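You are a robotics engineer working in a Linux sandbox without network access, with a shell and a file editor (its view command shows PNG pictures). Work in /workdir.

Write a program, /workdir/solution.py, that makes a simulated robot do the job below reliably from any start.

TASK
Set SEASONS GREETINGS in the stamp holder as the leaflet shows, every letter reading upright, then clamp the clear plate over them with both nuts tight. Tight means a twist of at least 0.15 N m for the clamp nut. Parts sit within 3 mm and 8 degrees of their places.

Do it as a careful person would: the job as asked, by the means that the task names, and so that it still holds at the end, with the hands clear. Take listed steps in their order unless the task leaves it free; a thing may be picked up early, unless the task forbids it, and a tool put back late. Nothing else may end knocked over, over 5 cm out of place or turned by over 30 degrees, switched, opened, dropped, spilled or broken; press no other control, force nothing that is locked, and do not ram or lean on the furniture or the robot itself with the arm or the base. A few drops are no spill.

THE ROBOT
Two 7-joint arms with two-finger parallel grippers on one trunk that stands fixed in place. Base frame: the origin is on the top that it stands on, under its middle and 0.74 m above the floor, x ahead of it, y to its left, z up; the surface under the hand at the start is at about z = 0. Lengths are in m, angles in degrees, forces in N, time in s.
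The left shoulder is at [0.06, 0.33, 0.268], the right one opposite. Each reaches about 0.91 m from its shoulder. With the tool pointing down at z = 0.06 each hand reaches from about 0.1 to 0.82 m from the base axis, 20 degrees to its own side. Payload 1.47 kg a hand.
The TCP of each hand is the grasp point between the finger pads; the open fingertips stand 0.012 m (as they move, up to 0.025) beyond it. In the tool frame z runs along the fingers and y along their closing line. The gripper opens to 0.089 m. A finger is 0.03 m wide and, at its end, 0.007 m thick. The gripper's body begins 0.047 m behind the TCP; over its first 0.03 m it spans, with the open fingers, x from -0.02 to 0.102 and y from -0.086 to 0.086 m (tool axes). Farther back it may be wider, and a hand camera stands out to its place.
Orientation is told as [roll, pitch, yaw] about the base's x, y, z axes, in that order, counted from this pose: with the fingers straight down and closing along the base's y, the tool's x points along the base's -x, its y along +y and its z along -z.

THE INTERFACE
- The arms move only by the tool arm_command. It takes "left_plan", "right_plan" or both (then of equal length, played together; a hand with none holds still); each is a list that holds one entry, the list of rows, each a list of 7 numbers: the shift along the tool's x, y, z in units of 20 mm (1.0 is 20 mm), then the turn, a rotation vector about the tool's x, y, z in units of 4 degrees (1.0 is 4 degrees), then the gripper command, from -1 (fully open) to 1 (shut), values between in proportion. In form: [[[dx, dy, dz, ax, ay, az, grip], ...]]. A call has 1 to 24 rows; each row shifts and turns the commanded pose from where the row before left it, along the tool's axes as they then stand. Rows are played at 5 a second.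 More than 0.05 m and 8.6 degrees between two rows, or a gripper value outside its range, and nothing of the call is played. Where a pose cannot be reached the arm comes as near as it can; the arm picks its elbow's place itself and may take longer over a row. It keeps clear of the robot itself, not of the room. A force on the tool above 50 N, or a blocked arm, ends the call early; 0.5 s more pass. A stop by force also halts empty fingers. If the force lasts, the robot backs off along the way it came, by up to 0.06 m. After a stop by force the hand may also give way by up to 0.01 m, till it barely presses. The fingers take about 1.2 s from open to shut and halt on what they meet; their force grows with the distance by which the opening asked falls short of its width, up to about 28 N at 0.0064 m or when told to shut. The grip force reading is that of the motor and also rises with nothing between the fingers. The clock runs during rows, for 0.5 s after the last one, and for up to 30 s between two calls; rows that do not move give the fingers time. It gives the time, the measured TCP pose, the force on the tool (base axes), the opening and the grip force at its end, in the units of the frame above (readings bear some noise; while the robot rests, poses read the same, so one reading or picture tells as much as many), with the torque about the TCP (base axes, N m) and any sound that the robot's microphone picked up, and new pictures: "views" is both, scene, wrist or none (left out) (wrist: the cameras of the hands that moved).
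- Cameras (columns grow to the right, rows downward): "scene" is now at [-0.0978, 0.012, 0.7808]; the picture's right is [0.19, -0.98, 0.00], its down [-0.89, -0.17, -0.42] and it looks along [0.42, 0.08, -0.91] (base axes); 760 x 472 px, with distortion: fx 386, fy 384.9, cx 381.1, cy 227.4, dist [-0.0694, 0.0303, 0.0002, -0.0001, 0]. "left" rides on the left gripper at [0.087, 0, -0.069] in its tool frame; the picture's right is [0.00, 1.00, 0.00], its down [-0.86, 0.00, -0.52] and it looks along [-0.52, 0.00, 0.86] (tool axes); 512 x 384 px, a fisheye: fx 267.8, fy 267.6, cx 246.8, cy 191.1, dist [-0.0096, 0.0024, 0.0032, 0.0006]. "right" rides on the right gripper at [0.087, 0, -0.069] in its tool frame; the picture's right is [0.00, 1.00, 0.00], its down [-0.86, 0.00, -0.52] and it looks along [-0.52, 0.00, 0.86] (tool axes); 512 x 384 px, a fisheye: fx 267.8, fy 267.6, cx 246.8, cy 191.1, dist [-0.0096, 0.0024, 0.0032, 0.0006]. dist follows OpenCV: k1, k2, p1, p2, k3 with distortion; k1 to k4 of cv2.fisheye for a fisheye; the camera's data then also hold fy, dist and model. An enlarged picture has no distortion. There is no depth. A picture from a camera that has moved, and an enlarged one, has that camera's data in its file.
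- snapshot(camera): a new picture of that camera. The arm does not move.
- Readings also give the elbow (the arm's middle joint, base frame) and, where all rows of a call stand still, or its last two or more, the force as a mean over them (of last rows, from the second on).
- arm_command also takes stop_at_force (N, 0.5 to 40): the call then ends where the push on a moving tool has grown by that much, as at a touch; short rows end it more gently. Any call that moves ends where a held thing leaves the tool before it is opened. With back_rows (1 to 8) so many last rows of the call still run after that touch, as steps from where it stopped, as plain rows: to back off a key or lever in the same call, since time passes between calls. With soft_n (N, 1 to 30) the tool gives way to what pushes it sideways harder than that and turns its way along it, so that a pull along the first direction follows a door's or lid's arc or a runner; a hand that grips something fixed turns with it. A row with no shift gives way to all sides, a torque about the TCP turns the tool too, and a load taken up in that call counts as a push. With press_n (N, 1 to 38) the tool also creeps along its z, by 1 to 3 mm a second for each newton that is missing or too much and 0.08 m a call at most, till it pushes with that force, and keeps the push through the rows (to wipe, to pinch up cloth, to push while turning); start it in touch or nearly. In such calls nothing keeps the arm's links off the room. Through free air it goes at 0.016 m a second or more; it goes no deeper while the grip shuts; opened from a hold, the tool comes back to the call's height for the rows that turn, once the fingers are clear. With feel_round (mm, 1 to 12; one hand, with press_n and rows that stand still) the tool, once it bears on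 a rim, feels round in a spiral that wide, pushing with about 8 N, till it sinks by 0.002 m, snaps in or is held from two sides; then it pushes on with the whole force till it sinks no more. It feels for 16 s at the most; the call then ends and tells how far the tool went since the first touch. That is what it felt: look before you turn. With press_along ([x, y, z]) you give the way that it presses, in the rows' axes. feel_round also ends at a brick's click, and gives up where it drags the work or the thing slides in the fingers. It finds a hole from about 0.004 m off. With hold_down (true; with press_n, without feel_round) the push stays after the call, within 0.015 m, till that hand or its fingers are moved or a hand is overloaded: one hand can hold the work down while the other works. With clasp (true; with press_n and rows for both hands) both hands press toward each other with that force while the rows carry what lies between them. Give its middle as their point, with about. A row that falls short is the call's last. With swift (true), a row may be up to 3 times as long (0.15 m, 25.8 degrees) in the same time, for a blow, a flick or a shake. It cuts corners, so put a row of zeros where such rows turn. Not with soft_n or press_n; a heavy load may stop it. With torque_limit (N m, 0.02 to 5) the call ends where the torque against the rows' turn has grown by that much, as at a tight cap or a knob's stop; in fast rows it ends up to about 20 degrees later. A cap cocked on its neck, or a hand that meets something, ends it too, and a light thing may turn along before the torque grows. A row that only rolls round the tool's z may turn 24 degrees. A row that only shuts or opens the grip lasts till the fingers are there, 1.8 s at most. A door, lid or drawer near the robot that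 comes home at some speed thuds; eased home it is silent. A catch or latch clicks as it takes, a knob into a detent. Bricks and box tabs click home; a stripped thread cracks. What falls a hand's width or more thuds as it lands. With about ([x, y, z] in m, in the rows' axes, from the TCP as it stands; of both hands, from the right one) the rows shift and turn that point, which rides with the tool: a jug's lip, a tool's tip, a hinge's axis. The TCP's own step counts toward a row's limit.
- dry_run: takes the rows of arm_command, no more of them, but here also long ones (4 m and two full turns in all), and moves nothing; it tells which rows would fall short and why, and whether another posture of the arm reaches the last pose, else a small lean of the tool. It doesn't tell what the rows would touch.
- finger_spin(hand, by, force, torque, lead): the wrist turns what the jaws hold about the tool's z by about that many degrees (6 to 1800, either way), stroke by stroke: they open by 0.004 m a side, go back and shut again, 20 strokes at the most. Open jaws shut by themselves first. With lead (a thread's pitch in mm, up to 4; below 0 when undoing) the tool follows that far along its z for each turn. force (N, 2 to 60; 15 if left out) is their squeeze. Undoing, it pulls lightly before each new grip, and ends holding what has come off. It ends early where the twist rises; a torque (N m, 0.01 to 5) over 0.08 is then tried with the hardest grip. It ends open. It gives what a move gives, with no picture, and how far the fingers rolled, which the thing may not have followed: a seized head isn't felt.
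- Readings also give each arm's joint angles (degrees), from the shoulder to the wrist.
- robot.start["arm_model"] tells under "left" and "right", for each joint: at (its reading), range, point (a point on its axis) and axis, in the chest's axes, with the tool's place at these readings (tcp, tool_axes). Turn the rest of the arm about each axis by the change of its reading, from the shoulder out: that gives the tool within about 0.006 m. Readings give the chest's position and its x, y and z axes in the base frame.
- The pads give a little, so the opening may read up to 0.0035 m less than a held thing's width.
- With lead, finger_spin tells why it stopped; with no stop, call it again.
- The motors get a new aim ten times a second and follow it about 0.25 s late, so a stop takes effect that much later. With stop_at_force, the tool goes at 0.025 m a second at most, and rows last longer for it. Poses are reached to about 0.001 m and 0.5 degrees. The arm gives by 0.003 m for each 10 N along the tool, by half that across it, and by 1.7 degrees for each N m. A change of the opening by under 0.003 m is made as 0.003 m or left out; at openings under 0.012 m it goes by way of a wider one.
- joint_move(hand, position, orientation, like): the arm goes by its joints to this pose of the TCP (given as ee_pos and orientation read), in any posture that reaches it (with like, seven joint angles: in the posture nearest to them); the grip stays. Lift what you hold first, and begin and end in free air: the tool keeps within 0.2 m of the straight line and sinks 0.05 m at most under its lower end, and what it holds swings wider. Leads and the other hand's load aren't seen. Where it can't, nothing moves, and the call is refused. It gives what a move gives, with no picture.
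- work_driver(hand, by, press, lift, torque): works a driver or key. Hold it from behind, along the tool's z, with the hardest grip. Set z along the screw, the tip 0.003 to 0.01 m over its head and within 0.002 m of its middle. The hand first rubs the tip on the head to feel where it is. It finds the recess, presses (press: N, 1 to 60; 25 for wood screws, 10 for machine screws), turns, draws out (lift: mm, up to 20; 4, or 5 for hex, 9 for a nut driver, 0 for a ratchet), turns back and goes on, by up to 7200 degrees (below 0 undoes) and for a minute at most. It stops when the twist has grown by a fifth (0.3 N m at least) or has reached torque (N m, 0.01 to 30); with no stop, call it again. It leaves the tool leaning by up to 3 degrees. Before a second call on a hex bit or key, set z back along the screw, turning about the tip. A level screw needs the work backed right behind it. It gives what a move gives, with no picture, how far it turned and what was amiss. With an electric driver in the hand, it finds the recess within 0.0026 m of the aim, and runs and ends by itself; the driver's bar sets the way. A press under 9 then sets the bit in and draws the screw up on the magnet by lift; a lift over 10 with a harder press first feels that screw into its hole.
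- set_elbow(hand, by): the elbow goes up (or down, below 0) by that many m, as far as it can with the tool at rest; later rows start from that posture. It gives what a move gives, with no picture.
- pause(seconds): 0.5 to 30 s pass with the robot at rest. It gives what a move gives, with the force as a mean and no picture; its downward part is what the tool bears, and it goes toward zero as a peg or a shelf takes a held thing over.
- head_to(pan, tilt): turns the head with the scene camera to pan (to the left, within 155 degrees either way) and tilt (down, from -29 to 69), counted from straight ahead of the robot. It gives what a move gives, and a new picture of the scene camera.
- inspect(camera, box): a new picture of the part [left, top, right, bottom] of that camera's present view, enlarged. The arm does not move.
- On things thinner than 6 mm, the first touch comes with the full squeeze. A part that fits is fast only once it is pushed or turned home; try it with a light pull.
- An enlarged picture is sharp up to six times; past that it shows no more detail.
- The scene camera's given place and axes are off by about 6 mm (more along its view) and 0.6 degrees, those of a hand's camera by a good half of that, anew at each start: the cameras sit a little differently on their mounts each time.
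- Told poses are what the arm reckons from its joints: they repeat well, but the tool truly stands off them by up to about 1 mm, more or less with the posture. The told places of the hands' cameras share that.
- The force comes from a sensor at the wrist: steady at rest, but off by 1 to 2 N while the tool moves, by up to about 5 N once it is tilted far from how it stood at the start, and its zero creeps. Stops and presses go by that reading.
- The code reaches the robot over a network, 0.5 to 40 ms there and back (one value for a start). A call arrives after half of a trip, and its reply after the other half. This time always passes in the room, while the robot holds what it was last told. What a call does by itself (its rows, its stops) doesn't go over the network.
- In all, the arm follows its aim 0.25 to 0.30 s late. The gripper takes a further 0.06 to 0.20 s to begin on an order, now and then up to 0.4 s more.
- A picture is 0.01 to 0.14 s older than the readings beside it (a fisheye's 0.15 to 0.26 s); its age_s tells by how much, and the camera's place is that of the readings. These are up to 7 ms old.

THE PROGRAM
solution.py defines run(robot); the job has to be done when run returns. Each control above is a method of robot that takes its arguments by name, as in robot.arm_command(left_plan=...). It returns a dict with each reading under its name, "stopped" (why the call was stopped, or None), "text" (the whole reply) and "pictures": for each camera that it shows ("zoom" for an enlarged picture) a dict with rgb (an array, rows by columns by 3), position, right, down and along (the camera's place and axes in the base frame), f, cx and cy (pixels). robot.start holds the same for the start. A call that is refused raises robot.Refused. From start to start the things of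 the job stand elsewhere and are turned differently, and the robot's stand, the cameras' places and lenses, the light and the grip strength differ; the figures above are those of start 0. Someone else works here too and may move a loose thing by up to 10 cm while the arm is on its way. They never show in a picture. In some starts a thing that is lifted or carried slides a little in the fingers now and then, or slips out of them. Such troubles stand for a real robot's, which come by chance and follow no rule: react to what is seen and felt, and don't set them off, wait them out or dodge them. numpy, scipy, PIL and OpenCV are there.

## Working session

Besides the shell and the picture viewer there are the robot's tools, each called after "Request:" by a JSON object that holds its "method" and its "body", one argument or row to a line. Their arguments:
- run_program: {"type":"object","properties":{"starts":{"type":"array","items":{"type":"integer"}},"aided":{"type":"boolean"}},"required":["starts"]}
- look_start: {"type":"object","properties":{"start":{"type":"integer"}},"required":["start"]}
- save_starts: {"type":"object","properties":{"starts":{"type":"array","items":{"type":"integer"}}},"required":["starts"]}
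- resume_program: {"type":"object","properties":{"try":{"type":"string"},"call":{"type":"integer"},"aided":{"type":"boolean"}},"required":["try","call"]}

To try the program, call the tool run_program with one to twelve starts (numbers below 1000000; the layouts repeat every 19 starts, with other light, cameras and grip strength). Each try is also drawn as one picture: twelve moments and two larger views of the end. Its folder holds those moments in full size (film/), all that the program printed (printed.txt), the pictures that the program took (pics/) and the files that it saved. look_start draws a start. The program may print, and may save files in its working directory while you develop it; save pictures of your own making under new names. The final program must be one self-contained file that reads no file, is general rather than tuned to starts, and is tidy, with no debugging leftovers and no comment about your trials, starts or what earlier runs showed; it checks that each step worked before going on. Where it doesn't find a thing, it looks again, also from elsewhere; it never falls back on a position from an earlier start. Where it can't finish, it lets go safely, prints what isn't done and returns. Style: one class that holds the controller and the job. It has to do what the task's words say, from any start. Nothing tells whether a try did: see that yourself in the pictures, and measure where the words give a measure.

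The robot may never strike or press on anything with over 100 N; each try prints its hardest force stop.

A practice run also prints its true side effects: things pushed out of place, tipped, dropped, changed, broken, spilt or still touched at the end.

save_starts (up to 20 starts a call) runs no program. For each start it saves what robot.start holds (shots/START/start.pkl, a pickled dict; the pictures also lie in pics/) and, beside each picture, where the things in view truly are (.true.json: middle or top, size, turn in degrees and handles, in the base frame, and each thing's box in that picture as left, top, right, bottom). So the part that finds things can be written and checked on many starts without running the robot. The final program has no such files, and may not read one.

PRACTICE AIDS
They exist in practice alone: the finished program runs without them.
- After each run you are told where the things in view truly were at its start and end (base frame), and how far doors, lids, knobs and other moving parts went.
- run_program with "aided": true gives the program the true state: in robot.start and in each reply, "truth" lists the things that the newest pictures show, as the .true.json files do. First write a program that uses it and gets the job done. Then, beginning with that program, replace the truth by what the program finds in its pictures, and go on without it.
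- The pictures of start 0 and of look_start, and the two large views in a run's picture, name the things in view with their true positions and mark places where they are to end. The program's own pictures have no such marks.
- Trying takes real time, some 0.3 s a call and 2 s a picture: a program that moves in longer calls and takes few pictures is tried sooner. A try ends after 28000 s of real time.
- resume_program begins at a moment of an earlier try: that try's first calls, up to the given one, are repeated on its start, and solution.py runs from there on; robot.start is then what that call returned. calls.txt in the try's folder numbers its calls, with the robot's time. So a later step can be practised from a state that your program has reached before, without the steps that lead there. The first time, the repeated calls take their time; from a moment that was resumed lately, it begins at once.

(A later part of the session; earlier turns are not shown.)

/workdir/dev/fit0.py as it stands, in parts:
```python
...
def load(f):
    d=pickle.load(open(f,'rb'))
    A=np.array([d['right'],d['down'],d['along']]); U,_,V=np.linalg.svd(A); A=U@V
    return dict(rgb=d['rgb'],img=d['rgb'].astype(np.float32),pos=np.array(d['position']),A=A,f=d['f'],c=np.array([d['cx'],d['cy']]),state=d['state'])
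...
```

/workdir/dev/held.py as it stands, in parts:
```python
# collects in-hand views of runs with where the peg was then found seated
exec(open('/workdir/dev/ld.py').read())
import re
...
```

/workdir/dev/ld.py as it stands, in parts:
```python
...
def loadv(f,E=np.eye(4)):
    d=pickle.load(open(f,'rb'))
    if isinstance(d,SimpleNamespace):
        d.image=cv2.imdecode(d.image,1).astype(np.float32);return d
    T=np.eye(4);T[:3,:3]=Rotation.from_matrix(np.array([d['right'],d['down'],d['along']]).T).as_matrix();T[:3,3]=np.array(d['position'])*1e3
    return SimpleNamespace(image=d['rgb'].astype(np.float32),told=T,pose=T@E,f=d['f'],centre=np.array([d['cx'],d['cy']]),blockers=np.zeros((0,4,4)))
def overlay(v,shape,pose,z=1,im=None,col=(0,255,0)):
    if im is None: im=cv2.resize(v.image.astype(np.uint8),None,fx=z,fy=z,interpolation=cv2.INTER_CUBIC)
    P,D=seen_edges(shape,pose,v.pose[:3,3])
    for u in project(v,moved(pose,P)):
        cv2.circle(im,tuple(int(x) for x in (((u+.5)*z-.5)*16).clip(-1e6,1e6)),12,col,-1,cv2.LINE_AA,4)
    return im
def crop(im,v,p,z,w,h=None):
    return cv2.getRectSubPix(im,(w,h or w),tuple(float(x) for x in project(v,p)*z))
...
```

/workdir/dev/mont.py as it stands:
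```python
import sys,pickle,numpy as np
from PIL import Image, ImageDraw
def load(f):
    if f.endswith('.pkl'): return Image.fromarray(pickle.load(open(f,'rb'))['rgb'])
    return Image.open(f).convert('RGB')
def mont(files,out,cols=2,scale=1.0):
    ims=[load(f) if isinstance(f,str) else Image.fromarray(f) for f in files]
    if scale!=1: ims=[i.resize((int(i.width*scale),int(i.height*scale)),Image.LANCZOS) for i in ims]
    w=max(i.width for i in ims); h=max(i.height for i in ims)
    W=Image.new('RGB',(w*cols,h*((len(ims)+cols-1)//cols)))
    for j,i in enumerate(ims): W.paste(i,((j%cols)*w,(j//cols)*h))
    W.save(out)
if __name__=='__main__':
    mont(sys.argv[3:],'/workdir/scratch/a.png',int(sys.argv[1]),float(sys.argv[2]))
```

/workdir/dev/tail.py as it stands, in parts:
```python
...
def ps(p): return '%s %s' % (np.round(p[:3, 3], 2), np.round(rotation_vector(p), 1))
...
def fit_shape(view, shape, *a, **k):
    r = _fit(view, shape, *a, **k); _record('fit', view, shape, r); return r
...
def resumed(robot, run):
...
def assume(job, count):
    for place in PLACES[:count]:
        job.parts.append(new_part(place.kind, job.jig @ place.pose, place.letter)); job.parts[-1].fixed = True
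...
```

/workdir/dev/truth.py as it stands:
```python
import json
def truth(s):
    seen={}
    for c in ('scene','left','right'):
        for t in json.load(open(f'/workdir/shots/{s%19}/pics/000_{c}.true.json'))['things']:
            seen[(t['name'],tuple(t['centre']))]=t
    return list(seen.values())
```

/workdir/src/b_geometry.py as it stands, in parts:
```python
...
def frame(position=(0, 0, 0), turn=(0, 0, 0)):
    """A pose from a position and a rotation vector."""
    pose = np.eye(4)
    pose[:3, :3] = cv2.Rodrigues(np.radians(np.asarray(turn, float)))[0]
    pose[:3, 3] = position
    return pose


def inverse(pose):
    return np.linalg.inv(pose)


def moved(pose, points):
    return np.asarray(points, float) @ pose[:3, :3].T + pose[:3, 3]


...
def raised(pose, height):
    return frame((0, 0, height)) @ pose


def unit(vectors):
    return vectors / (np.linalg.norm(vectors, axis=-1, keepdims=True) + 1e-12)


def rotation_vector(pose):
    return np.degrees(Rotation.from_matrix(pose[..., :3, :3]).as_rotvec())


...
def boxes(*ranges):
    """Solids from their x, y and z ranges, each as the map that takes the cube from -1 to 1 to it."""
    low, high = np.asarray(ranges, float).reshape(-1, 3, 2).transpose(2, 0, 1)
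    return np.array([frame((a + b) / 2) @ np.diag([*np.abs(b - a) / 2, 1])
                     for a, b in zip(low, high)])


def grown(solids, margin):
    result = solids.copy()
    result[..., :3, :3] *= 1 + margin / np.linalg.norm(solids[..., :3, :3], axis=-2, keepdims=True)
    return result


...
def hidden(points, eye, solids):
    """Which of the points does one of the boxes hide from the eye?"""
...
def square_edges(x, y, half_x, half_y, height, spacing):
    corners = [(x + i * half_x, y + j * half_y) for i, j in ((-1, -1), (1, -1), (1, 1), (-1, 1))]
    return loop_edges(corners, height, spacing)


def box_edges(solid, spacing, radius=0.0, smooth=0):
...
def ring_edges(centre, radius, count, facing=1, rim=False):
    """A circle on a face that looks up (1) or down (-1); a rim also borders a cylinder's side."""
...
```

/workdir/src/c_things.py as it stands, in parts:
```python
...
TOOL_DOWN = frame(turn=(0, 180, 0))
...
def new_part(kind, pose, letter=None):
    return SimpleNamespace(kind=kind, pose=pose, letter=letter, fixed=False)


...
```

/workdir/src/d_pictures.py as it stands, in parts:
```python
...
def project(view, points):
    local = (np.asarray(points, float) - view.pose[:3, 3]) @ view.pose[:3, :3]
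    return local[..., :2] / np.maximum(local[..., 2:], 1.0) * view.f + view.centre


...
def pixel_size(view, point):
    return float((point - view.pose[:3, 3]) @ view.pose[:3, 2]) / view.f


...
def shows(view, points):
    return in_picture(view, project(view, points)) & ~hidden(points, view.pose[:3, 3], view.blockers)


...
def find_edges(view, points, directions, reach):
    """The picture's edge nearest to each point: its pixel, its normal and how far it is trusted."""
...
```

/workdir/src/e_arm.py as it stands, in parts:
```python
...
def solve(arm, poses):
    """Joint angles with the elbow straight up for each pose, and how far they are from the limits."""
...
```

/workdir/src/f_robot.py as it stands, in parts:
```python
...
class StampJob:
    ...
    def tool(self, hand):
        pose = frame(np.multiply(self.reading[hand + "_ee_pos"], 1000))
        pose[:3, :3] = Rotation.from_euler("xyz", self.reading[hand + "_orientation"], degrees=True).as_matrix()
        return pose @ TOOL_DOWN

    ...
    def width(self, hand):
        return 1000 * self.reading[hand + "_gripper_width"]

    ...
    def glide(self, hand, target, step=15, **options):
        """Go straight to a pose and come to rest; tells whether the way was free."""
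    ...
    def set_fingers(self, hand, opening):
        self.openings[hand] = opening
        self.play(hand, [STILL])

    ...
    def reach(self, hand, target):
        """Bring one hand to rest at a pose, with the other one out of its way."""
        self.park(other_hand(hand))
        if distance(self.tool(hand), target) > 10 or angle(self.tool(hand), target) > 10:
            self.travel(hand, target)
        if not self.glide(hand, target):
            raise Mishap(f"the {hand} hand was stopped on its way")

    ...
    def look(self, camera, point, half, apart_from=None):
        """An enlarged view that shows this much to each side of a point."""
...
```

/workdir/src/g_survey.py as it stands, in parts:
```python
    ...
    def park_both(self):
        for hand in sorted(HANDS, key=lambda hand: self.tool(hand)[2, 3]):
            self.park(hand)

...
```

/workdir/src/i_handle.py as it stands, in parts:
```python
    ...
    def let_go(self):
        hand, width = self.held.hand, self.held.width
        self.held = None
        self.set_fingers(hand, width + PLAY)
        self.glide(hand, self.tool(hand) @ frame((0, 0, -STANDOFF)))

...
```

```bash
cd /workdir; cat dev/sv.py dev/ld.py; cat runs/017*/printed.txt | cut -c1-500; python3 dev/sv.py 017 1 1.5 14; ls runs/017*/pics | tail -5; ls runs/017*/film
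```

```text
# python3 dev/sv.py RUNDIR cols scale id id ...   -> scratch/a.png with fits drawn (id:  plain picture with 'n' suffix)
import sys,pickle,cv2,numpy as np,glob
sys.path.insert(0,'/workdir/dev')
from mont import mont
d=glob.glob('/workdir/runs/'+sys.argv[1]+'*')[0];fits=[]
try:
    f=open(d+'/fits.pkl','rb')
    while 1: fits.append(pickle.load(f))
except Exception: pass
ims=[];z=float(sys.argv[3])
for a in sys.argv[4:]:
    i=int(a.rstrip('n'));v=pickle.load(open(d+'/v%04d.pkl'%i,'rb'));im=cv2.resize(cv2.imdecode(v.image,1),None,fx=z,fy=z,interpolation=cv2.INTER_AREA if z<1 else cv2.INTER_CUBIC)
    if not a.endswith('n'):
        for k,(j,px,s) in enumerate([f for f in fits if f[0]==i][-2:]):
            for u in px: cv2.circle(im,tuple(int(x) for x in ((u+.5)*z-.5)*16),14,[(0,255,0),(255,0,255)][k],-1,cv2.LINE_AA,4)
    cv2.putText(im,str(i),(3,14),0,.5,(255,255,0),1);ims.append(im)
mont(ims,'/workdir/scratch/a.png',int(sys.argv[2]))
# load the src parts (all but the job) for offline work
import sys,glob,pickle,time,json
sys.path.insert(0,'/workdir/dev')
exec(compile(''.join(open(_f).read() for _f in sorted(glob.glob('/workdir/src/*.py'))),'src','exec'))
from mont import mont
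from truth import truth
np.set_printoptions(precision=2,suppress=True,linewidth=170)
def loadv(f,E=np.eye(4)):
    d=pickle.load(open(f,'rb'))
    if isinstance(d,SimpleNamespace):
        d.image=cv2.imdecode(d.image,1).astype(np.float32);return d
    T=np.eye(4);T[:3,:3]=Rotation.from_matrix(np.array([d['right'],d['down'],d['along']]).T).as_matrix();T[:3,3]=np.array(d['position'])*1e3
    return SimpleNamespace(image=d['rgb'].astype(np.float32),told=T,pose=T@E,f=d['f'],centre=np.array([d['cx'],d['cy']]),blockers=np.zeros((0,4,4)))
def overlay(v,shape,pose,z=1,im=None,col=(0,255,0)):
    if im is None: im=cv2.resize(v.image.astype(np.uint8),None,fx=z,fy=z,interpolation=cv2.INTER_CUBIC)
    P,D=seen_edges(shape,pose,v.pose[:3,3])
    for u in project(v,moved(pose,P)):
        cv2.circle(im,tuple(int(x) for x in (((u+.5)*z-.5)*16).clip(-1e6,1e6)),12,col,-1,cv2.LINE_AA,4)
    return im
def crop(im,v,p,z,w,h=None):
    return cv2.getRectSubPix(im,(w,h or w),tuple(float(x) for x in project(v,p)*z))
def wire(im,v,solids,z=1,col=(0,255,0)):
    C=np.array(list(itertools.product((-1,1),repeat=3)),float)
    for s in solids:
        u=(project(v,moved(s,C))*z).clip(-1e4,1e4).astype(int)
        for a in range(8):
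            for b in (1,2,4):
                if not a&b: cv2.line(im,tuple(map(int,u[a])),tuple(map(int,u[a|b])),col,1,cv2.LINE_AA)
    return im
JIG={0:(340,10),1:(390,60),8:(390,60),9:(390,60),15:(390,60),17:(390,60),18:(390,60),2:(390,-40),5:(340,60),7:(340,10),14:(290,-40)}
the plate is not between the fingers
354_zoom.png
355_zoom.json
355_zoom.png
358_zoom.json
358_zoom.png
00_414s.png
01_414s.png
02_414s.png
03_416s.png
04_416s.png
05_416s.png
06_416s.png
07_416s.png
08_416s.png
09_428s.png
10_428s.png
11_428s.png
```

View /workdir/runs/017_start0/film.png

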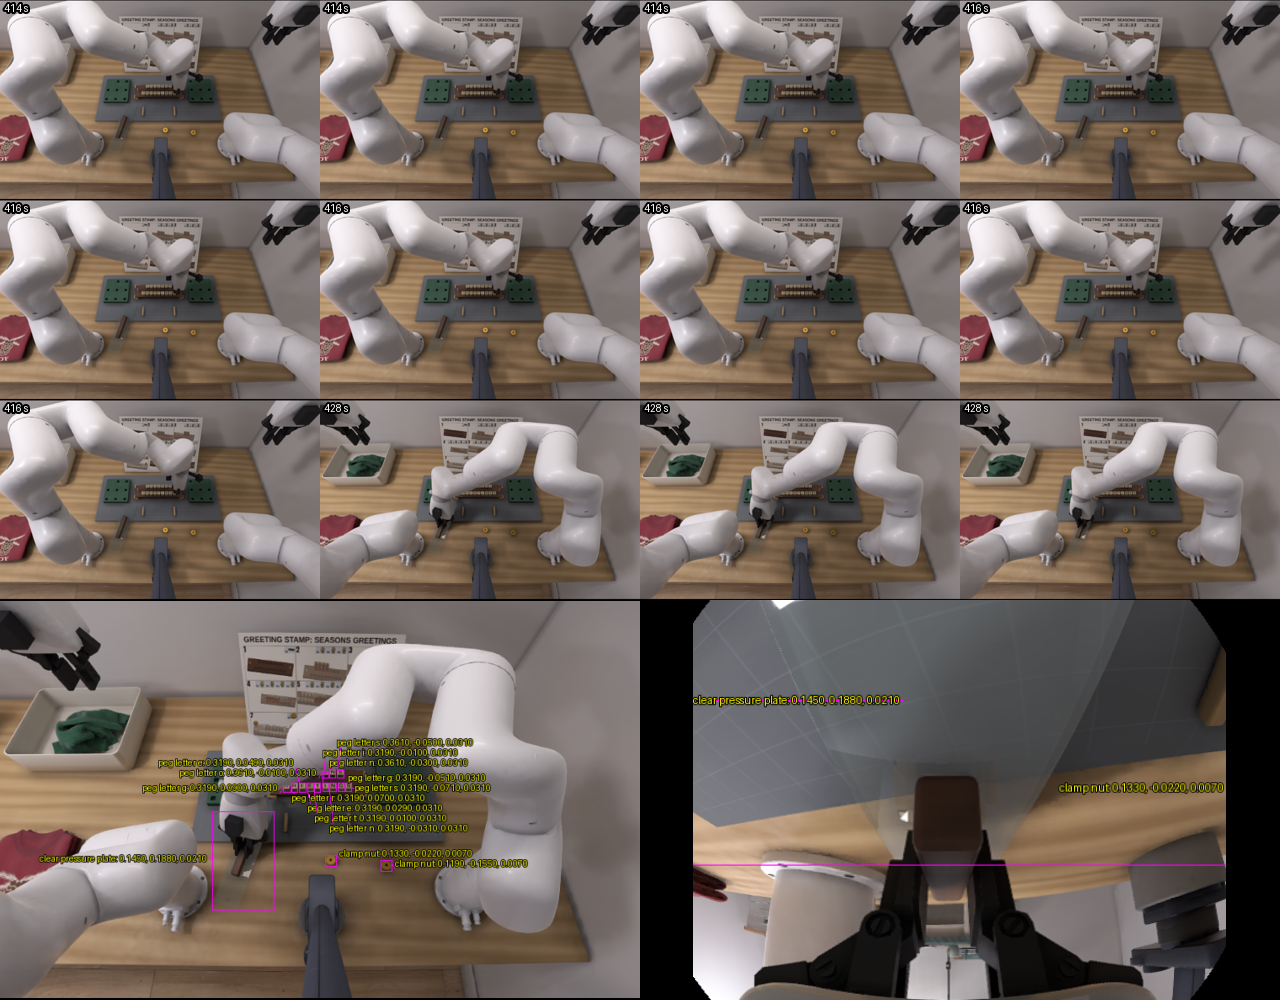

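View /workdir/scratch/a.png

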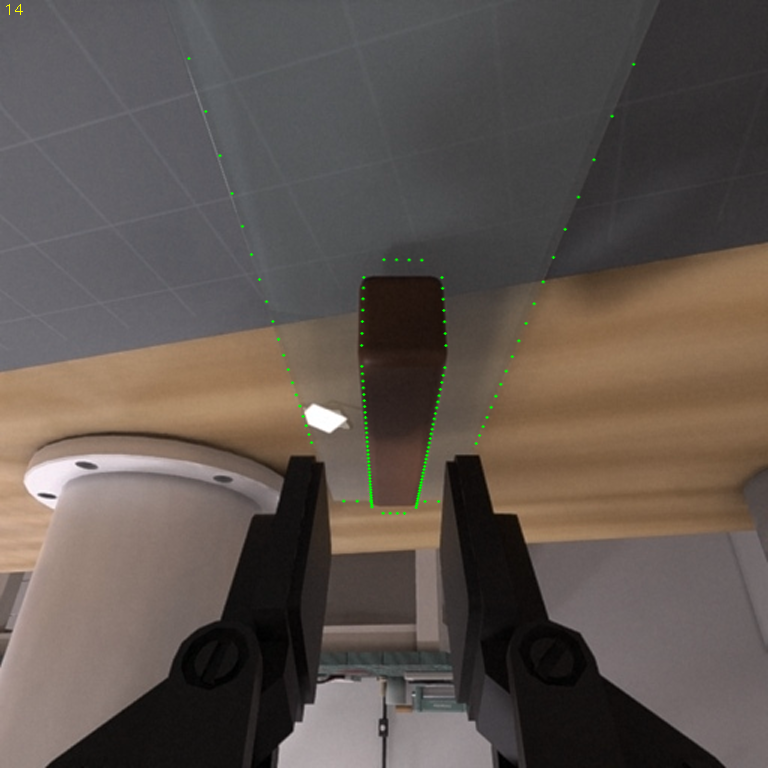

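```bash
cd /workdir; cat > dev/x6.py <<'E'
def run(robot):
    job = resumed(robot, '013'); assume(job, 16)
    print('width', job.width('right'), job.reading['right_finger_force'], ps(job.tool('right')))
    job.openings['right'] = 0
    job.set_fingers('right', 0)
    print('width', job.width('right'), job.reading['right_finger_force'])
    job.glide('right', raised(job.tool('right'), 45))
    print('width', job.width('right'), job.reading['right_finger_force'], ps(job.tool('right')), job.reading['right_ft_force'])
    job.look('right', moved(job.tool('right'), (0,0,10)), 120)
    job.look('scene', moved(job.tool('right'), (0,0,10)), 150)
E
python3 dev/build.py dev/tail.py dev/x6.py; cat dev/build.py; cat shots/0/pics/*scene.true.json | python3 -c "
import json,sys
d=json.load(sys.stdin)
d=d.get('things',d) if isinstance(d,dict) else d
for t in d:
    if 'peg' not in t['name']: print(t)
" | cut -c1-400
```

```text
1505 lines
# python3 dev/build.py [extra dev files...]  -> solution.py
import sys,glob
s=''.join(open(f).read() for f in sorted(glob.glob('/workdir/src/*.py')))
for f in sys.argv[1:]: s+='\n\n'+open(f).read()
compile(s,'solution.py','exec')
open('/workdir/solution.py','w').write(s)
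print(len(s.splitlines()),'lines')
```

Request:
{"method": "resume_program", "body": {
  "try": "017_start0",
  "call": 319,
  "aided": true
}}

```text
start 0: the program ran to its end; ended at 432 s after 6 calls; force stops 0; side effects: gs plate is still touched; picture: runs/018_start0/film.png
truly, at the start (base frame, m): peg letter s middle [0.399, 0.128, 0.028], turned -3.0 degrees; peg letter e middle [0.293, 0.307, 0.028], turned 160.0 degrees; peg letter a middle [0.233, -0.286, 0.028], turned 174.0 degrees; peg letter s middle [0.405, 0.187, 0.032], turned -90.0 degrees; peg letter o middle [0.306, -0.309, 0.028], turned 4.0 degrees; peg letter n middle [0.442, -0.265, 0.028], turned 29.0 degrees; peg letter s middle [0.445, -0.21, 0.028], turned -90.0 degrees; peg letter g middle [0.231, 0.303, 0.028], turned -90.0 degrees; peg letter r middle [0.423, -0.043, 0.028], turned 175.0 degrees; peg letter e middle [0.374, -0.301, 0.028], turned -45.0 degrees; peg letter e middle [0.371, 0.329, 0.028], turned -65.0 degrees; peg letter t middle [0.405, 0.235, 0.032], turned -180.0 degrees; peg letter i middle [0.259, -0.03, 0.028], turned -91.0 degrees; peg letter n middle [0.441, 0.272, 0.028], turned 37.0 degrees; peg letter g middle [0.254, -0.151, 0.028], turned -65.0 degrees; peg letter s middle [0.28, -0.101, 0.028], turned -173.0 degrees
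truly, at the end (base frame, m): peg letter s middle [0.361, 0.01, 0.031], turned -90.0 degrees; peg letter e middle [0.361, 0.05, 0.031], turned -90.0 degrees; peg letter a middle [0.361, 0.03, 0.031], turned -90.0 degrees; peg letter s middle [0.319, -0.071, 0.031], turned -91.0 degrees; peg letter o middle [0.361, -0.01, 0.031], turned 90.0 degrees; peg letter n middle [0.361, -0.03, 0.031], turned 90.0 degrees; peg letter s middle [0.36, 0.07, 0.031], turned -90.0 degrees; peg letter g middle [0.319, -0.051, 0.031], turned -90.0 degrees; peg letter r middle [0.319, 0.07, 0.031], turned -90.0 degrees; peg letter e middle [0.319, 0.029, 0.031], turned -90.0 degrees; peg letter e middle [0.319, 0.049, 0.031], turned -90.0 degrees; peg letter t middle [0.319, 0.01, 0.031], turned -90.0 degrees; peg letter i middle [0.319, -0.01, 0.031], turned -90.0 degrees; peg letter n middle [0.319, -0.031, 0.031], turned -90.0 degrees; peg letter g middle [0.319, 0.09, 0.031], turned -90.0 degrees; peg letter s middle [0.361, -0.05, 0.031], turned -90.0 degrees
width 18.1 27.8 [157.  184.6  43.5] [-169.5   23.2   41.6]
width 18.1 28.0
width 18.1 28.0 [157.6 184.5  88.6] [-169.5   23.3   41.6] [-0.1, -0.1, -0.9]
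```

```bash
cd /workdir; cat > dev/x6.py <<'E'
def run(robot):
    job = resumed(robot, '013'); assume(job, 16)
    job.openings['right'] = 0
    job.held = SimpleNamespace(hand='right', part=new_part('plate', frame((149.56, 186.85, 13.1), (-1.9, -2.1, 74.1))), width=18)
    job.held.grip = inverse(job.held.part.pose) @ job.tool('right')
    job.glide('right', raised(job.tool('right'), 45))
    job.look('right', moved(job.tool('right'), (0,0,10)), 160)
    # set the plate on the rails / free mat
    goal = job.jig @ frame((-110, 0, 16 + 6 + 8), (0,0,0))
    best = None
    for t in (0, 180):
        g = goal @ frame(turn=(0,0,t))
        a, s = solve(job.arms['right'], (g @ job.held.grip)[None]); print(t, a, s)
        if best is None or s[0] > best[0]: best = s[0], g
    g = best[1]
    job.reach('right', raised(g, 40) @ job.held.grip)
    job.glide('right', raised(g, -20) @ job.held.grip, step=2, stop_at_force=4)
    print('set at', ps(inverse(job.jig) @ job.tool('right') @ inverse(job.held.grip)))
    part = job.held.part; part.pose = job.tool('right') @ inverse(job.held.grip)
    job.let_go(); job.parts.append(part)
    for hand in ('right', 'left'):
        job.set_fingers(hand, 60)
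        for yaw, x, y, z, lean in ((0, -170, 0, 140, 0), (180, -40, 0, 140, 0), (90, -110, -60, 140, 0), (-90, -110, 60, 140, 0), (0, -170, 80, 110, 0), (0, -170, -80, 110, 0), (180, -60, 80, 110, 0), (180, -60, -80, 110, 0), (90, -110, 90, 90, 0), (-90, -110, -90, 90, 0)):
            if (y > 0) != (hand == 'left') and y: continue
            tool = job.jig @ frame((x, y, z), (0, 0, yaw + 180)) @ TOOL_DOWN @ frame((-20, 0, 0))
            try: job.reach(hand, tool)
            except Mishap as e: print(hand, yaw, e); continue
            job.look(hand, moved(job.jig, (-110, y, 30)), 130 if not y else 90)
    job.park_both()
    for p in ((133, -22, 7), (119, -155, 7)):
        for yaw in (120, 180, 240):
            tool = frame((p[0], p[1], 70), (0, 0, yaw)) @ TOOL_DOWN
            try: job.reach('right' if p[1] > -100 else 'left', tool)
            except Mishap as e: print(p, yaw, e); continue
            job.look('right' if p[1] > -100 else 'left', np.array(p), 30)
E
python3 dev/build.py dev/tail.py dev/x6.py
```

```text
1530 lines
```

Request:
{"method": "resume_program", "body": {
  "try": "017_start0",
  "call": 319,
  "aided": true
}}

```text
start 0: the program ran to its end; ended at 539 s after 72 calls; force stops 0; side effects: none; picture: runs/019_start0/film.png
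truly, at the start (base frame, m): peg letter s middle [0.399, 0.128, 0.028], turned -3.0 degrees; peg letter e middle [0.293, 0.307, 0.028], turned 160.0 degrees; peg letter a middle [0.233, -0.286, 0.028], turned 174.0 degrees; peg letter s middle [0.405, 0.187, 0.032], turned -90.0 degrees; peg letter o middle [0.306, -0.309, 0.028], turned 4.0 degrees; peg letter n middle [0.442, -0.265, 0.028], turned 29.0 degrees; peg letter s middle [0.445, -0.21, 0.028], turned -90.0 degrees; peg letter g middle [0.231, 0.303, 0.028], turned -90.0 degrees; peg letter r middle [0.423, -0.043, 0.028], turned 175.0 degrees; peg letter e middle [0.374, -0.301, 0.028], turned -45.0 degrees; peg letter e middle [0.371, 0.329, 0.028], turned -65.0 degrees; peg letter t middle [0.405, 0.235, 0.032], turned -180.0 degrees; peg letter i middle [0.259, -0.03, 0.028], turned -91.0 degrees; peg letter n middle [0.441, 0.272, 0.028], turned 37.0 degrees; peg letter g middle [0.254, -0.151, 0.028], turned -65.0 degrees; peg letter s middle [0.28, -0.101, 0.028], turned -173.0 degrees
truly, at the end (base frame, m): peg letter s middle [0.361, 0.01, 0.031], turned -90.0 degrees; peg letter e middle [0.361, 0.05, 0.031], turned -90.0 degrees; peg letter a middle [0.361, 0.03, 0.031], turned -90.0 degrees; peg letter s middle [0.319, -0.071, 0.031], turned -91.0 degrees; peg letter o middle [0.361, -0.01, 0.031], turned 90.0 degrees; peg letter n middle [0.361, -0.03, 0.031], turned 90.0 degrees; peg letter s middle [0.36, 0.07, 0.031], turned -90.0 degrees; peg letter g middle [0.319, -0.051, 0.031], turned -90.0 degrees; peg letter r middle [0.319, 0.07, 0.031], turned -90.0 degrees; peg letter e middle [0.319, 0.029, 0.031], turned -90.0 degrees; peg letter e middle [0.319, 0.049, 0.031],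 turned -90.0 degrees; peg letter t middle [0.319, 0.01, 0.031], turned -90.0 degrees; peg letter i middle [0.319, -0.01, 0.031], turned -90.0 degrees; peg letter n middle [0.319, -0.031, 0.031], turned -90.0 degrees; peg letter g middle [0.319, 0.09, 0.031], turned -90.0 degrees; peg letter s middle [0.361, -0.05, 0.031], turned -90.0 degrees
0 [[ 66.43  -3.04   0.   156.52  96.9   11.91  62.28]] [-0.09]
180 [[ 69.82  21.42   0.   118.25 -10.94  69.25 -13.71]] [57.25]
set at [-109.58    0.09   22.35] [   0.2   -0.6 -179.8]
```

```bash
cd /workdir; ls runs/019*/v*.pkl | sed 's/.*v0*//;s/.pkl//' | tr '\n' ' '; python3 dev/sv.py 019 5 0.72 $(ls runs/019*/v*.pkl | sed 's/.*v0*//;s/.pkl/n/' | head -15)
```

```text
3 16 19 22 25 28 31 36 39 42 45 48 51 55 58 61 65 68 71 
```

View /workdir/scratch/a.png

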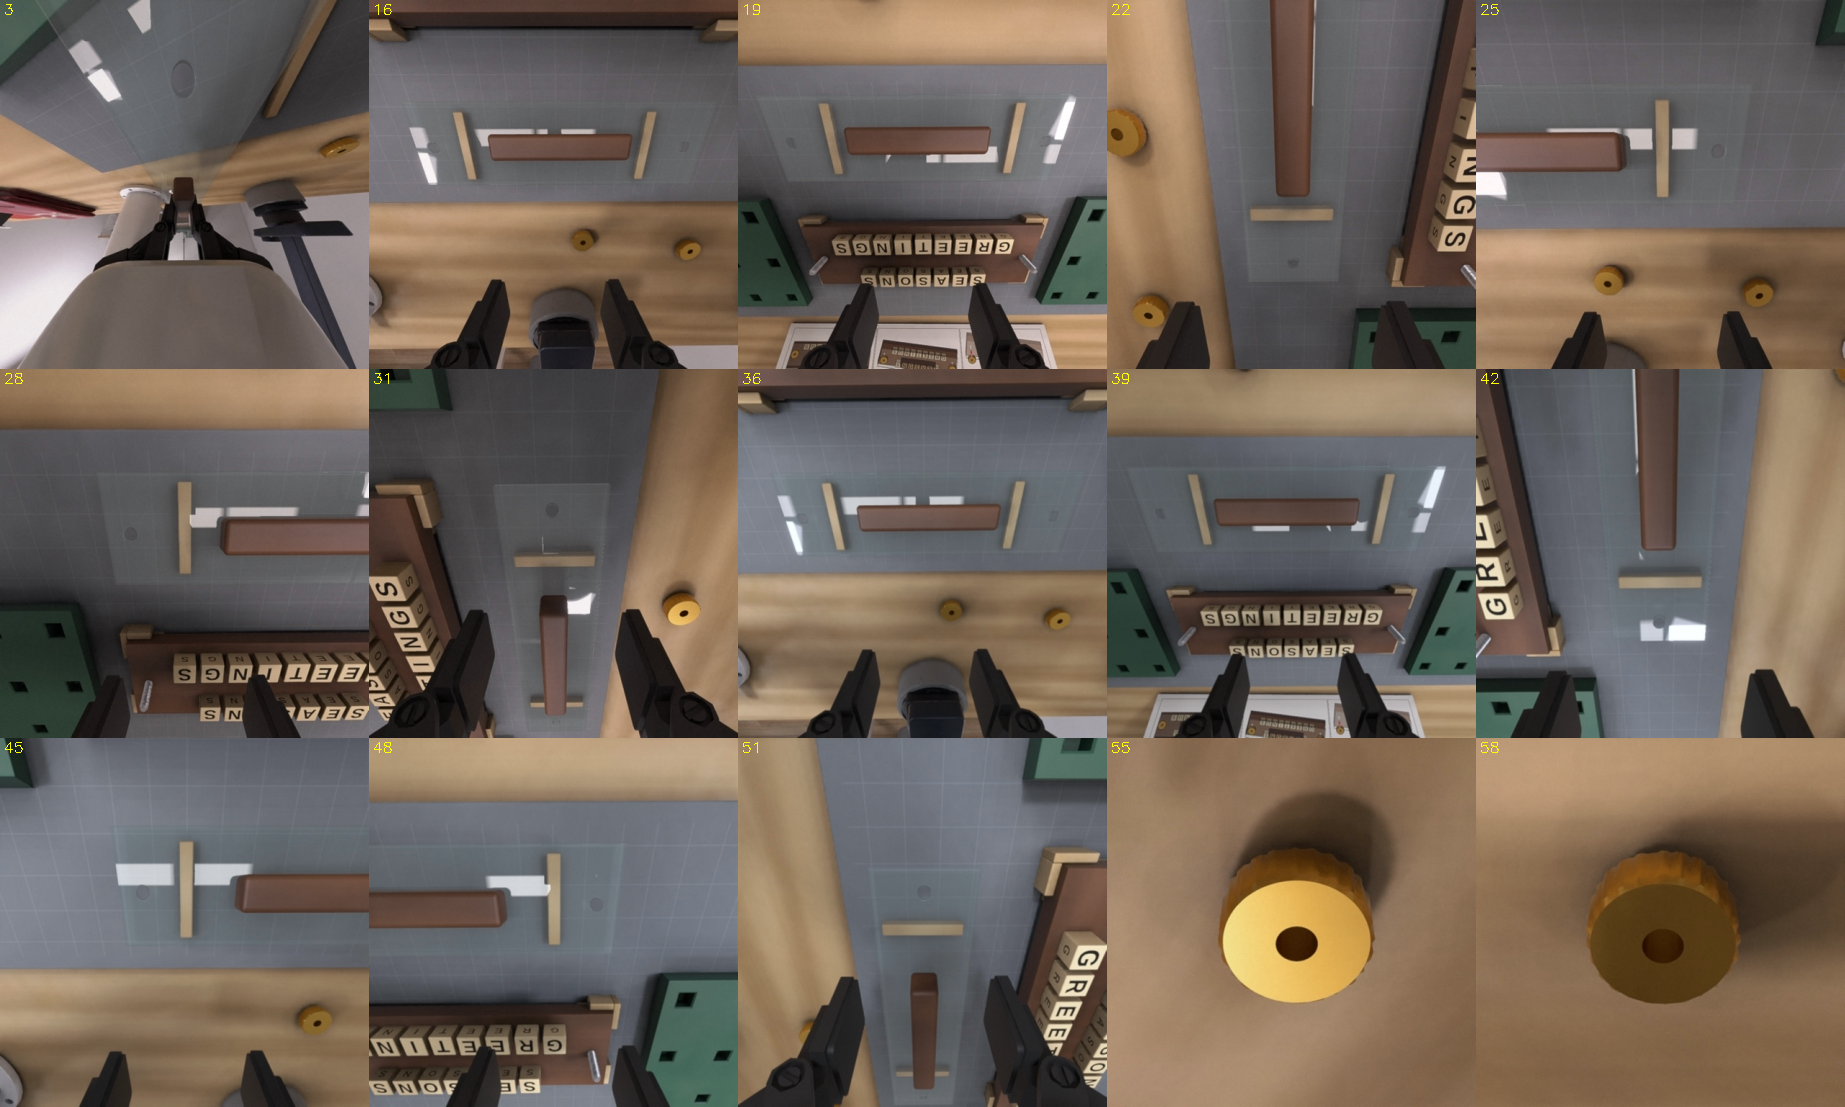

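```bash
cd /workdir; cat > dev/m17.py <<'E'
exec(open('/workdir/dev/ld.py').read())
D=glob.glob('/workdir/runs/019*')[0]
V=[loadv(D+'/v%04d.pkl'%i) for i in (16,19,22,25,28,31,36,39,42,45,48,51)]
jig=V[0].jig
def shp(p,which):
    hw,hl,hh,r,pw,pl,hr,hy,th=p
    S=boxes((-hw,hw,-hl,hl,0,hh))
    if which=='h': e=box_edges(S[0],3,r,smooth=1)
    if which=='p': e=square_edges(0,0,pw,pl,0,8)
    if which=='o': e=np.vstack([ring_edges((0,y,0),hr,14) for y in (hy,-hy)])
    return e,grown(S,-0.8)
p=np.array([9,55,22,2,31,124,4.2,110,3.]); pose=jig@frame((-109.6,0.1,22.3))
def res(x,M):
    P=pose@frame(x[:3],x[3:6]); out=[]
    for v,which,idx,found,normals,trust in M:
        e,_=shp(x[6:],which)
        pts=pts_of(e[idx],P,v)
        out.append(trust*np.sum((project(v,moved(P,pts))-found)*normals,1)*pixel_size(v,P[:3,3])*(1 if which=='h' else 2))
    return np.concatenate(out+[(x[6:]-p0)/30,x[:6]/30])
def pts_of(edges,P,v):
    eye=(v.pose[:3,3]-P[:3,3])@P[:3,:3]; sight=unit(eye-edges[:,:3])
    first,second=(np.sum(edges[:,k:k+3]*sight,1)>0 for k in (6,9)); outline=first!=second
    corner=unit(edges[:,6:9]+edges[:,9:12]); across=unit(np.cross(edges[:,3:6],sight)); across*=np.sign(np.sum(across*corner,1))[:,None]
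    return edges[:,:3]+edges[:,12:13]*np.where(outline[:,None],across,corner)
# fixed sample counts
_er=edge_rows
def edge_rows(start,end,spacing,*a,**k):
    L=np.linalg.norm(np.asarray(end,float)-start); n=4 if L<30 else 8 if L<80 else 24
    return _er(start,end,L/n,*a,**k)
p0=p.copy()
for reach in (4,3,2,1.5,1,1,.8):
    M=[]
    for v in V:
        for which in 'hpo':
            e,S=shp(p,which); eye=(v.pose[:3,3]-pose[:3,3])@pose[:3,:3]; sight=unit(eye-e[:,:3])
            f,s=(np.sum(e[:,k:k+3]*sight,1)>0 for k in (6,9)); pts=pts_of(e,pose,v)
            ok=((f!=s)|(f&(e[:,13]==0)))&~hidden(pts,eye,S)&shows(v,moved(pose,pts))
            if which=='h': ok&=~((e[:,2]<3)&(np.abs(e[:,5])<.5)) | True
            idx=np.flatnonzero(ok)
            if len(idx)<3: continue
            M.append((v,which,idx,*find_edges(v,moved(pose,pts[idx]),e[idx,3:6]@pose[:3,:3].T,reach)))
    r=least_squares(res,np.r_[np.zeros(6),p],args=(M,),loss='cauchy',f_scale=max(.2,reach/4),max_nfev=10)
    pose=pose@frame(r.x[:3],r.x[3:6]);p=r.x[6:]
    q=inverse(jig)@pose;print(reach,p,q[:3,3],rotation_vector(q),np.median(np.abs(r.fun)))
sh=(np.vstack([shp(p,w)[0] for w in 'hpo']),shp(p,'h')[1])
mont([overlay(v,sh,pose,1.2) for v in [V[i] for i in (1,2,3,5,9,11)]],'/workdir/scratch/a.png',3)
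E
python3 dev/m17.py
```

```text
4 [  8.76  55.26  21.56   3.15  30.46 122.04   3.64 108.9    3.  ] [-109.21   -1.93   23.04] [-0.42  0.26  0.08] 0.46498936007433544
3 [  8.74  54.32  21.99   2.54  30.58 123.6    3.73 109.69   3.  ] [-109.14   -3.63   22.26] [-0.17  0.06  0.  ] 0.3620987440409357
2 [  8.76  54.67  22.03   2.79  30.61 124.     3.81 109.91   3.  ] [-109.11   -3.97   21.99] [-0.09 -0.02  0.01] 0.30783272058846584
1.5 [  8.76  54.67  22.03   2.79  30.6  124.     3.81 109.91   3.  ] [-109.11   -3.98   21.99] [-0.09 -0.02  0.01] 0.29945550633372786
1 [  8.76  54.67  22.03   2.79  30.6  124.     3.81 109.91   3.  ] [-109.11   -3.98   21.99] [-0.09 -0.02  0.01] 0.28028342129616346
1 [  8.76  54.67  22.03   2.79  30.6  124.     3.81 109.91   3.  ] [-109.11   -3.98   21.99] [-0.09 -0.02  0.01] 0.28028341928056544
0.8 [  8.76  54.67  22.03   2.79  30.6  124.     3.81 109.91   3.  ] [-109.11   -3.98   21.99] [-0.09 -0.02  0.01] 0.2702529187784934
```

View /workdir/scratch/a.png

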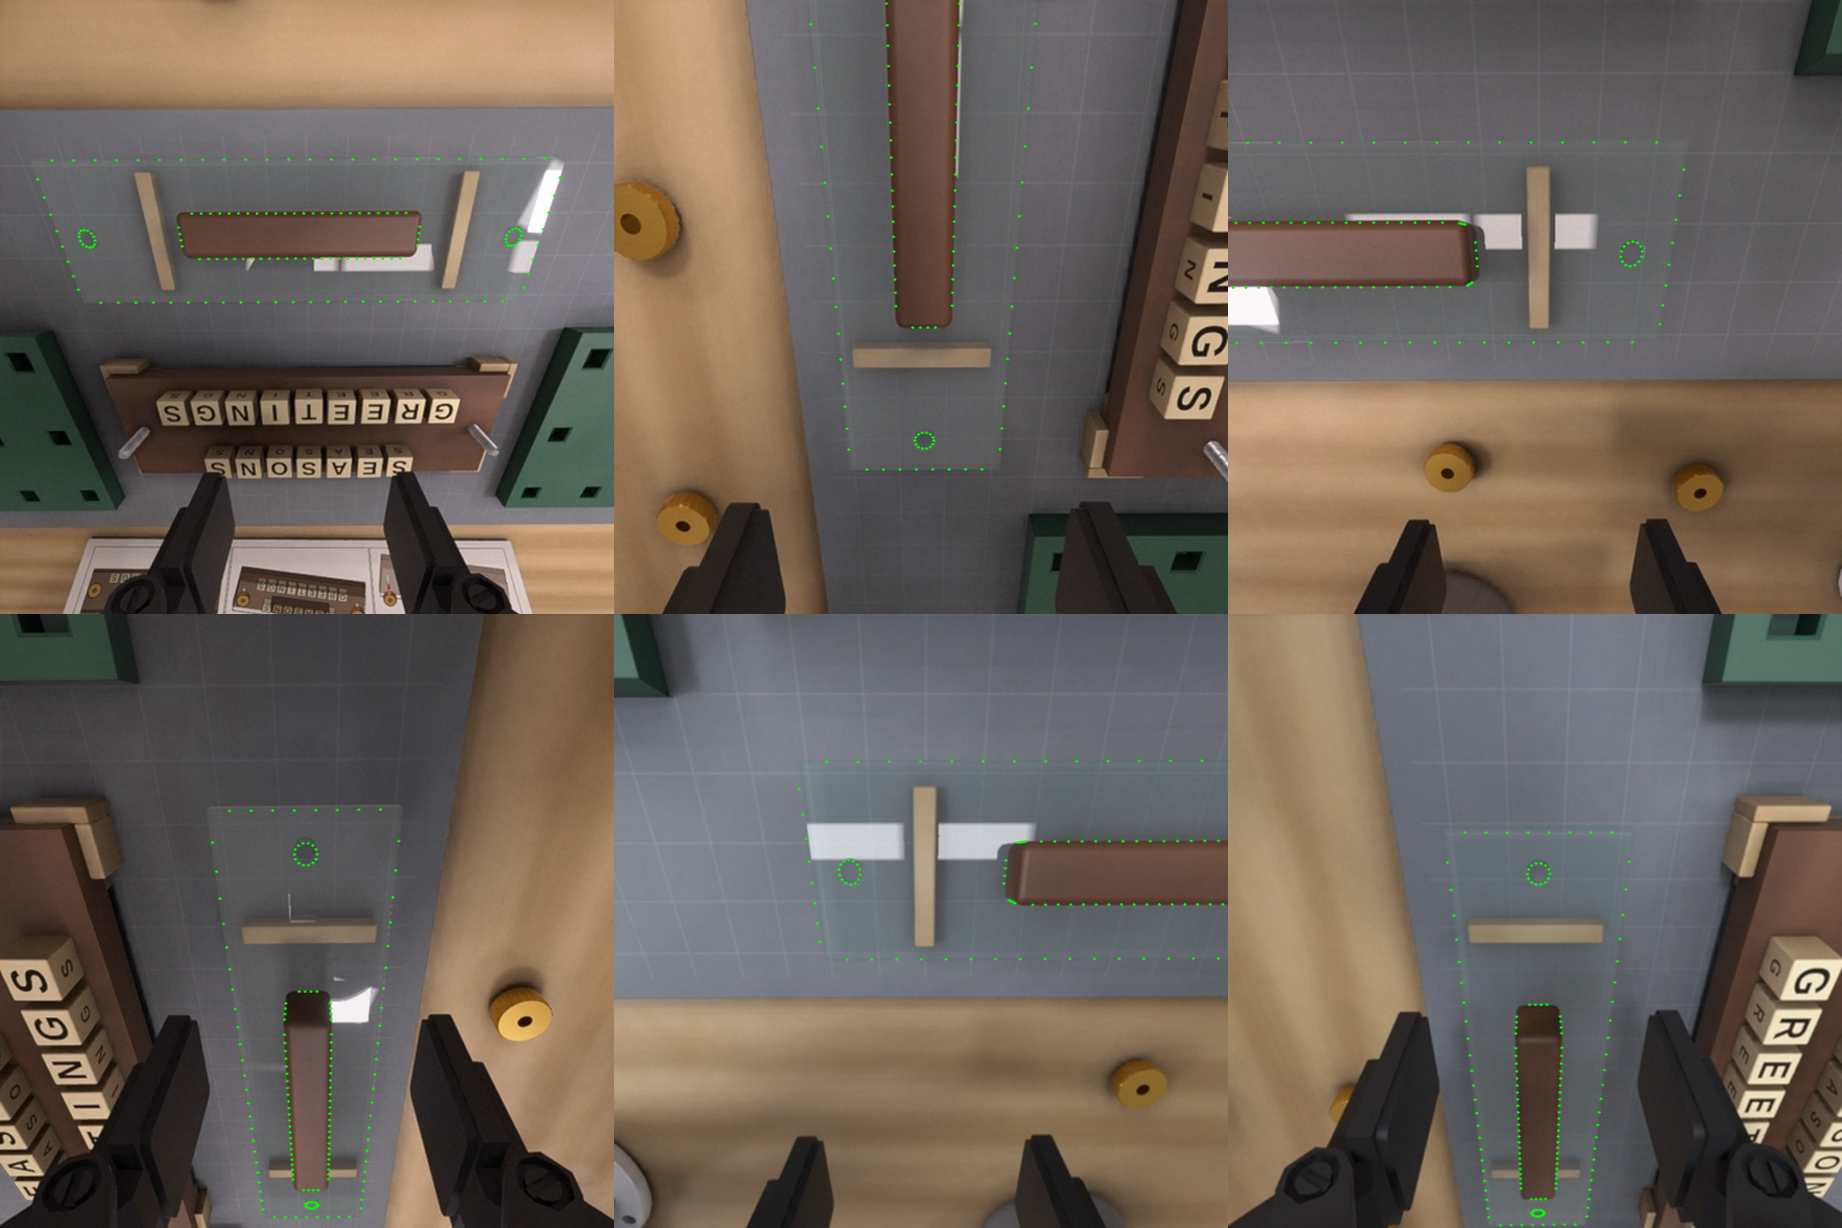

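```bash
cd /workdir; python3 - <<'E'
s=open('dev/m17.py').read()
s=s.replace("""    r=least_squares(res,np.r_[np.zeros(6),p],args=(M,),loss='cauchy',f_scale=max(.2,reach/4),max_nfev=10)
""","""    x=np.r_[np.zeros(6),p];f0=res(x,M);J=np.array([(res(x+1e-4*e,M)-f0)/1e-4 for e in np.eye(len(x))]).T
    J[np.abs(J).max(1)>30]=0;d=np.zeros(len(x))
    for _ in range(6):
        w=1/(1+((f0+J@d)/max(.2,reach/4))**2);d=-np.linalg.solve(J.T*w@J,J.T@(w*f0))
    r=SimpleNamespace(x=x+d,fun=f0+J@d)
""").replace("(4,3,2,1.5,1,1,.8)","(4,3,2,1.5,1.5,1,1,.8,.8)")
s+='''
for i in range(len(V)):
    P,sup=fit_shape(V[i],sh,pose,(1.2,.8,.6),(4,4,3,6,6,6));q=inverse(pose)@P;print(i,'%.2f'%sup,q[:3,3],rotation_vector(q))
ims=[]
for i,pt in ((5,(0,-118,0)),(3,(0,-118,0)),(11,(0,118,0)),(9,(0,118,0))):
    v=V[i];c=crop(cv2.resize(v.image,None,fx=3.5,fy=3.5,interpolation=cv2.INTER_CUBIC),v,moved(pose,pt),3.5,600,400);c=np.clip((c-np.median(c,axis=(0,1)))*5+128,0,255).astype(np.uint8);ims.append(c)
mont(ims,'/workdir/scratch/a.png',2)
'''
open('dev/m17.py','w').write(s)
E
python3 dev/m17.py
```

```text
4 [  8.92  57.06  23.06   6.6   30.55 123.87   3.78 109.78   3.  ] [-109.21   -0.84   22.53] [-0.59  0.14  0.07] 0.464692668126719
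3 [  9.07  56.69  26.01  11.42  30.53 124.64   3.7  109.47   3.  ] [-109.16   -1.64   22.38] [-0.62 -0.05  0.05] 0.41022688113665357
2 [  9.12  56.65  24.44  14.04  30.55 124.95   3.74 108.88   3.  ] [-109.12   -1.9    22.25] [-0.66 -0.15  0.  ] 0.3149398442467361
1.5 [  9.16  56.06  22.    11.9   30.56 125.06   3.77 108.69   3.  ] [-109.1    -1.99   22.16] [-0.6  -0.2  -0.02] 0.25475921131543205
1.5 [  9.17  56.03  22.    13.26  30.59 125.22   3.8  108.67   3.  ] [-109.11   -2.14   22.01] [-0.51 -0.23 -0.02] 0.26465218998988993
1 [  9.22  55.61  22.    12.02  30.64 125.44   3.84 108.75   3.  ] [-109.1    -2.34   21.72] [-0.37 -0.18 -0.02] 0.2514689841608485
1 [  9.19  55.46  22.    13.17  30.68 125.64   3.86 108.84   3.  ] [-109.11   -2.55   21.48] [-0.26 -0.3  -0.02] 0.23533611726906256
0.8 [  9.18  55.47  22.    14.1   30.68 125.67   3.88 108.78   3.  ] [-109.12   -2.6    21.45] [-0.25 -0.27 -0.02] 0.22513037123273977
0.8 [  9.21  55.08  22.    12.24  30.71 125.75   3.89 108.82   3.  ] [-109.1    -2.68   21.3 ] [-0.18 -0.2  -0.03] 0.2327675932207463
0 0.48 [ 0.29 -0.7   0.33] [0.34 0.23 0.14]
1 0.59 [-0.33 -0.16 -0.18] [ 0.17 -1.2   0.1 ]
2 0.75 [-0.07  0.45  0.  ] [-0.3  -0.14  0.09]
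3 0.45 [ 0.13 -0.11  1.79] [0.99 0.65 0.07]
4 0.56 [-0.32  0.02 -0.51] [-0.17  0.95  0.27]
5 0.57 [ 0.01 -0.53  1.19] [-0.33  0.2   0.08]
6 0.38 [-0.05 -1.83  0.31] [ 1.35 -0.47  0.02]
7 0.56 [ 0.19 -0.5   0.01] [ 0.58 -0.31 -0.03]
8 0.43 [-0.02 -0.26  0.07] [ 0.59 -0.02  0.01]
9 0.45 [-0.11 -0.84 -1.83] [ 0.73 -0.33 -0.05]
10 0.45 [-0.12 -0.   -0.46] [-0.05  3.13  0.08]
11 0.66 [-0.23  0.26  1.18] [-0.11  1.03 -0.08]
```

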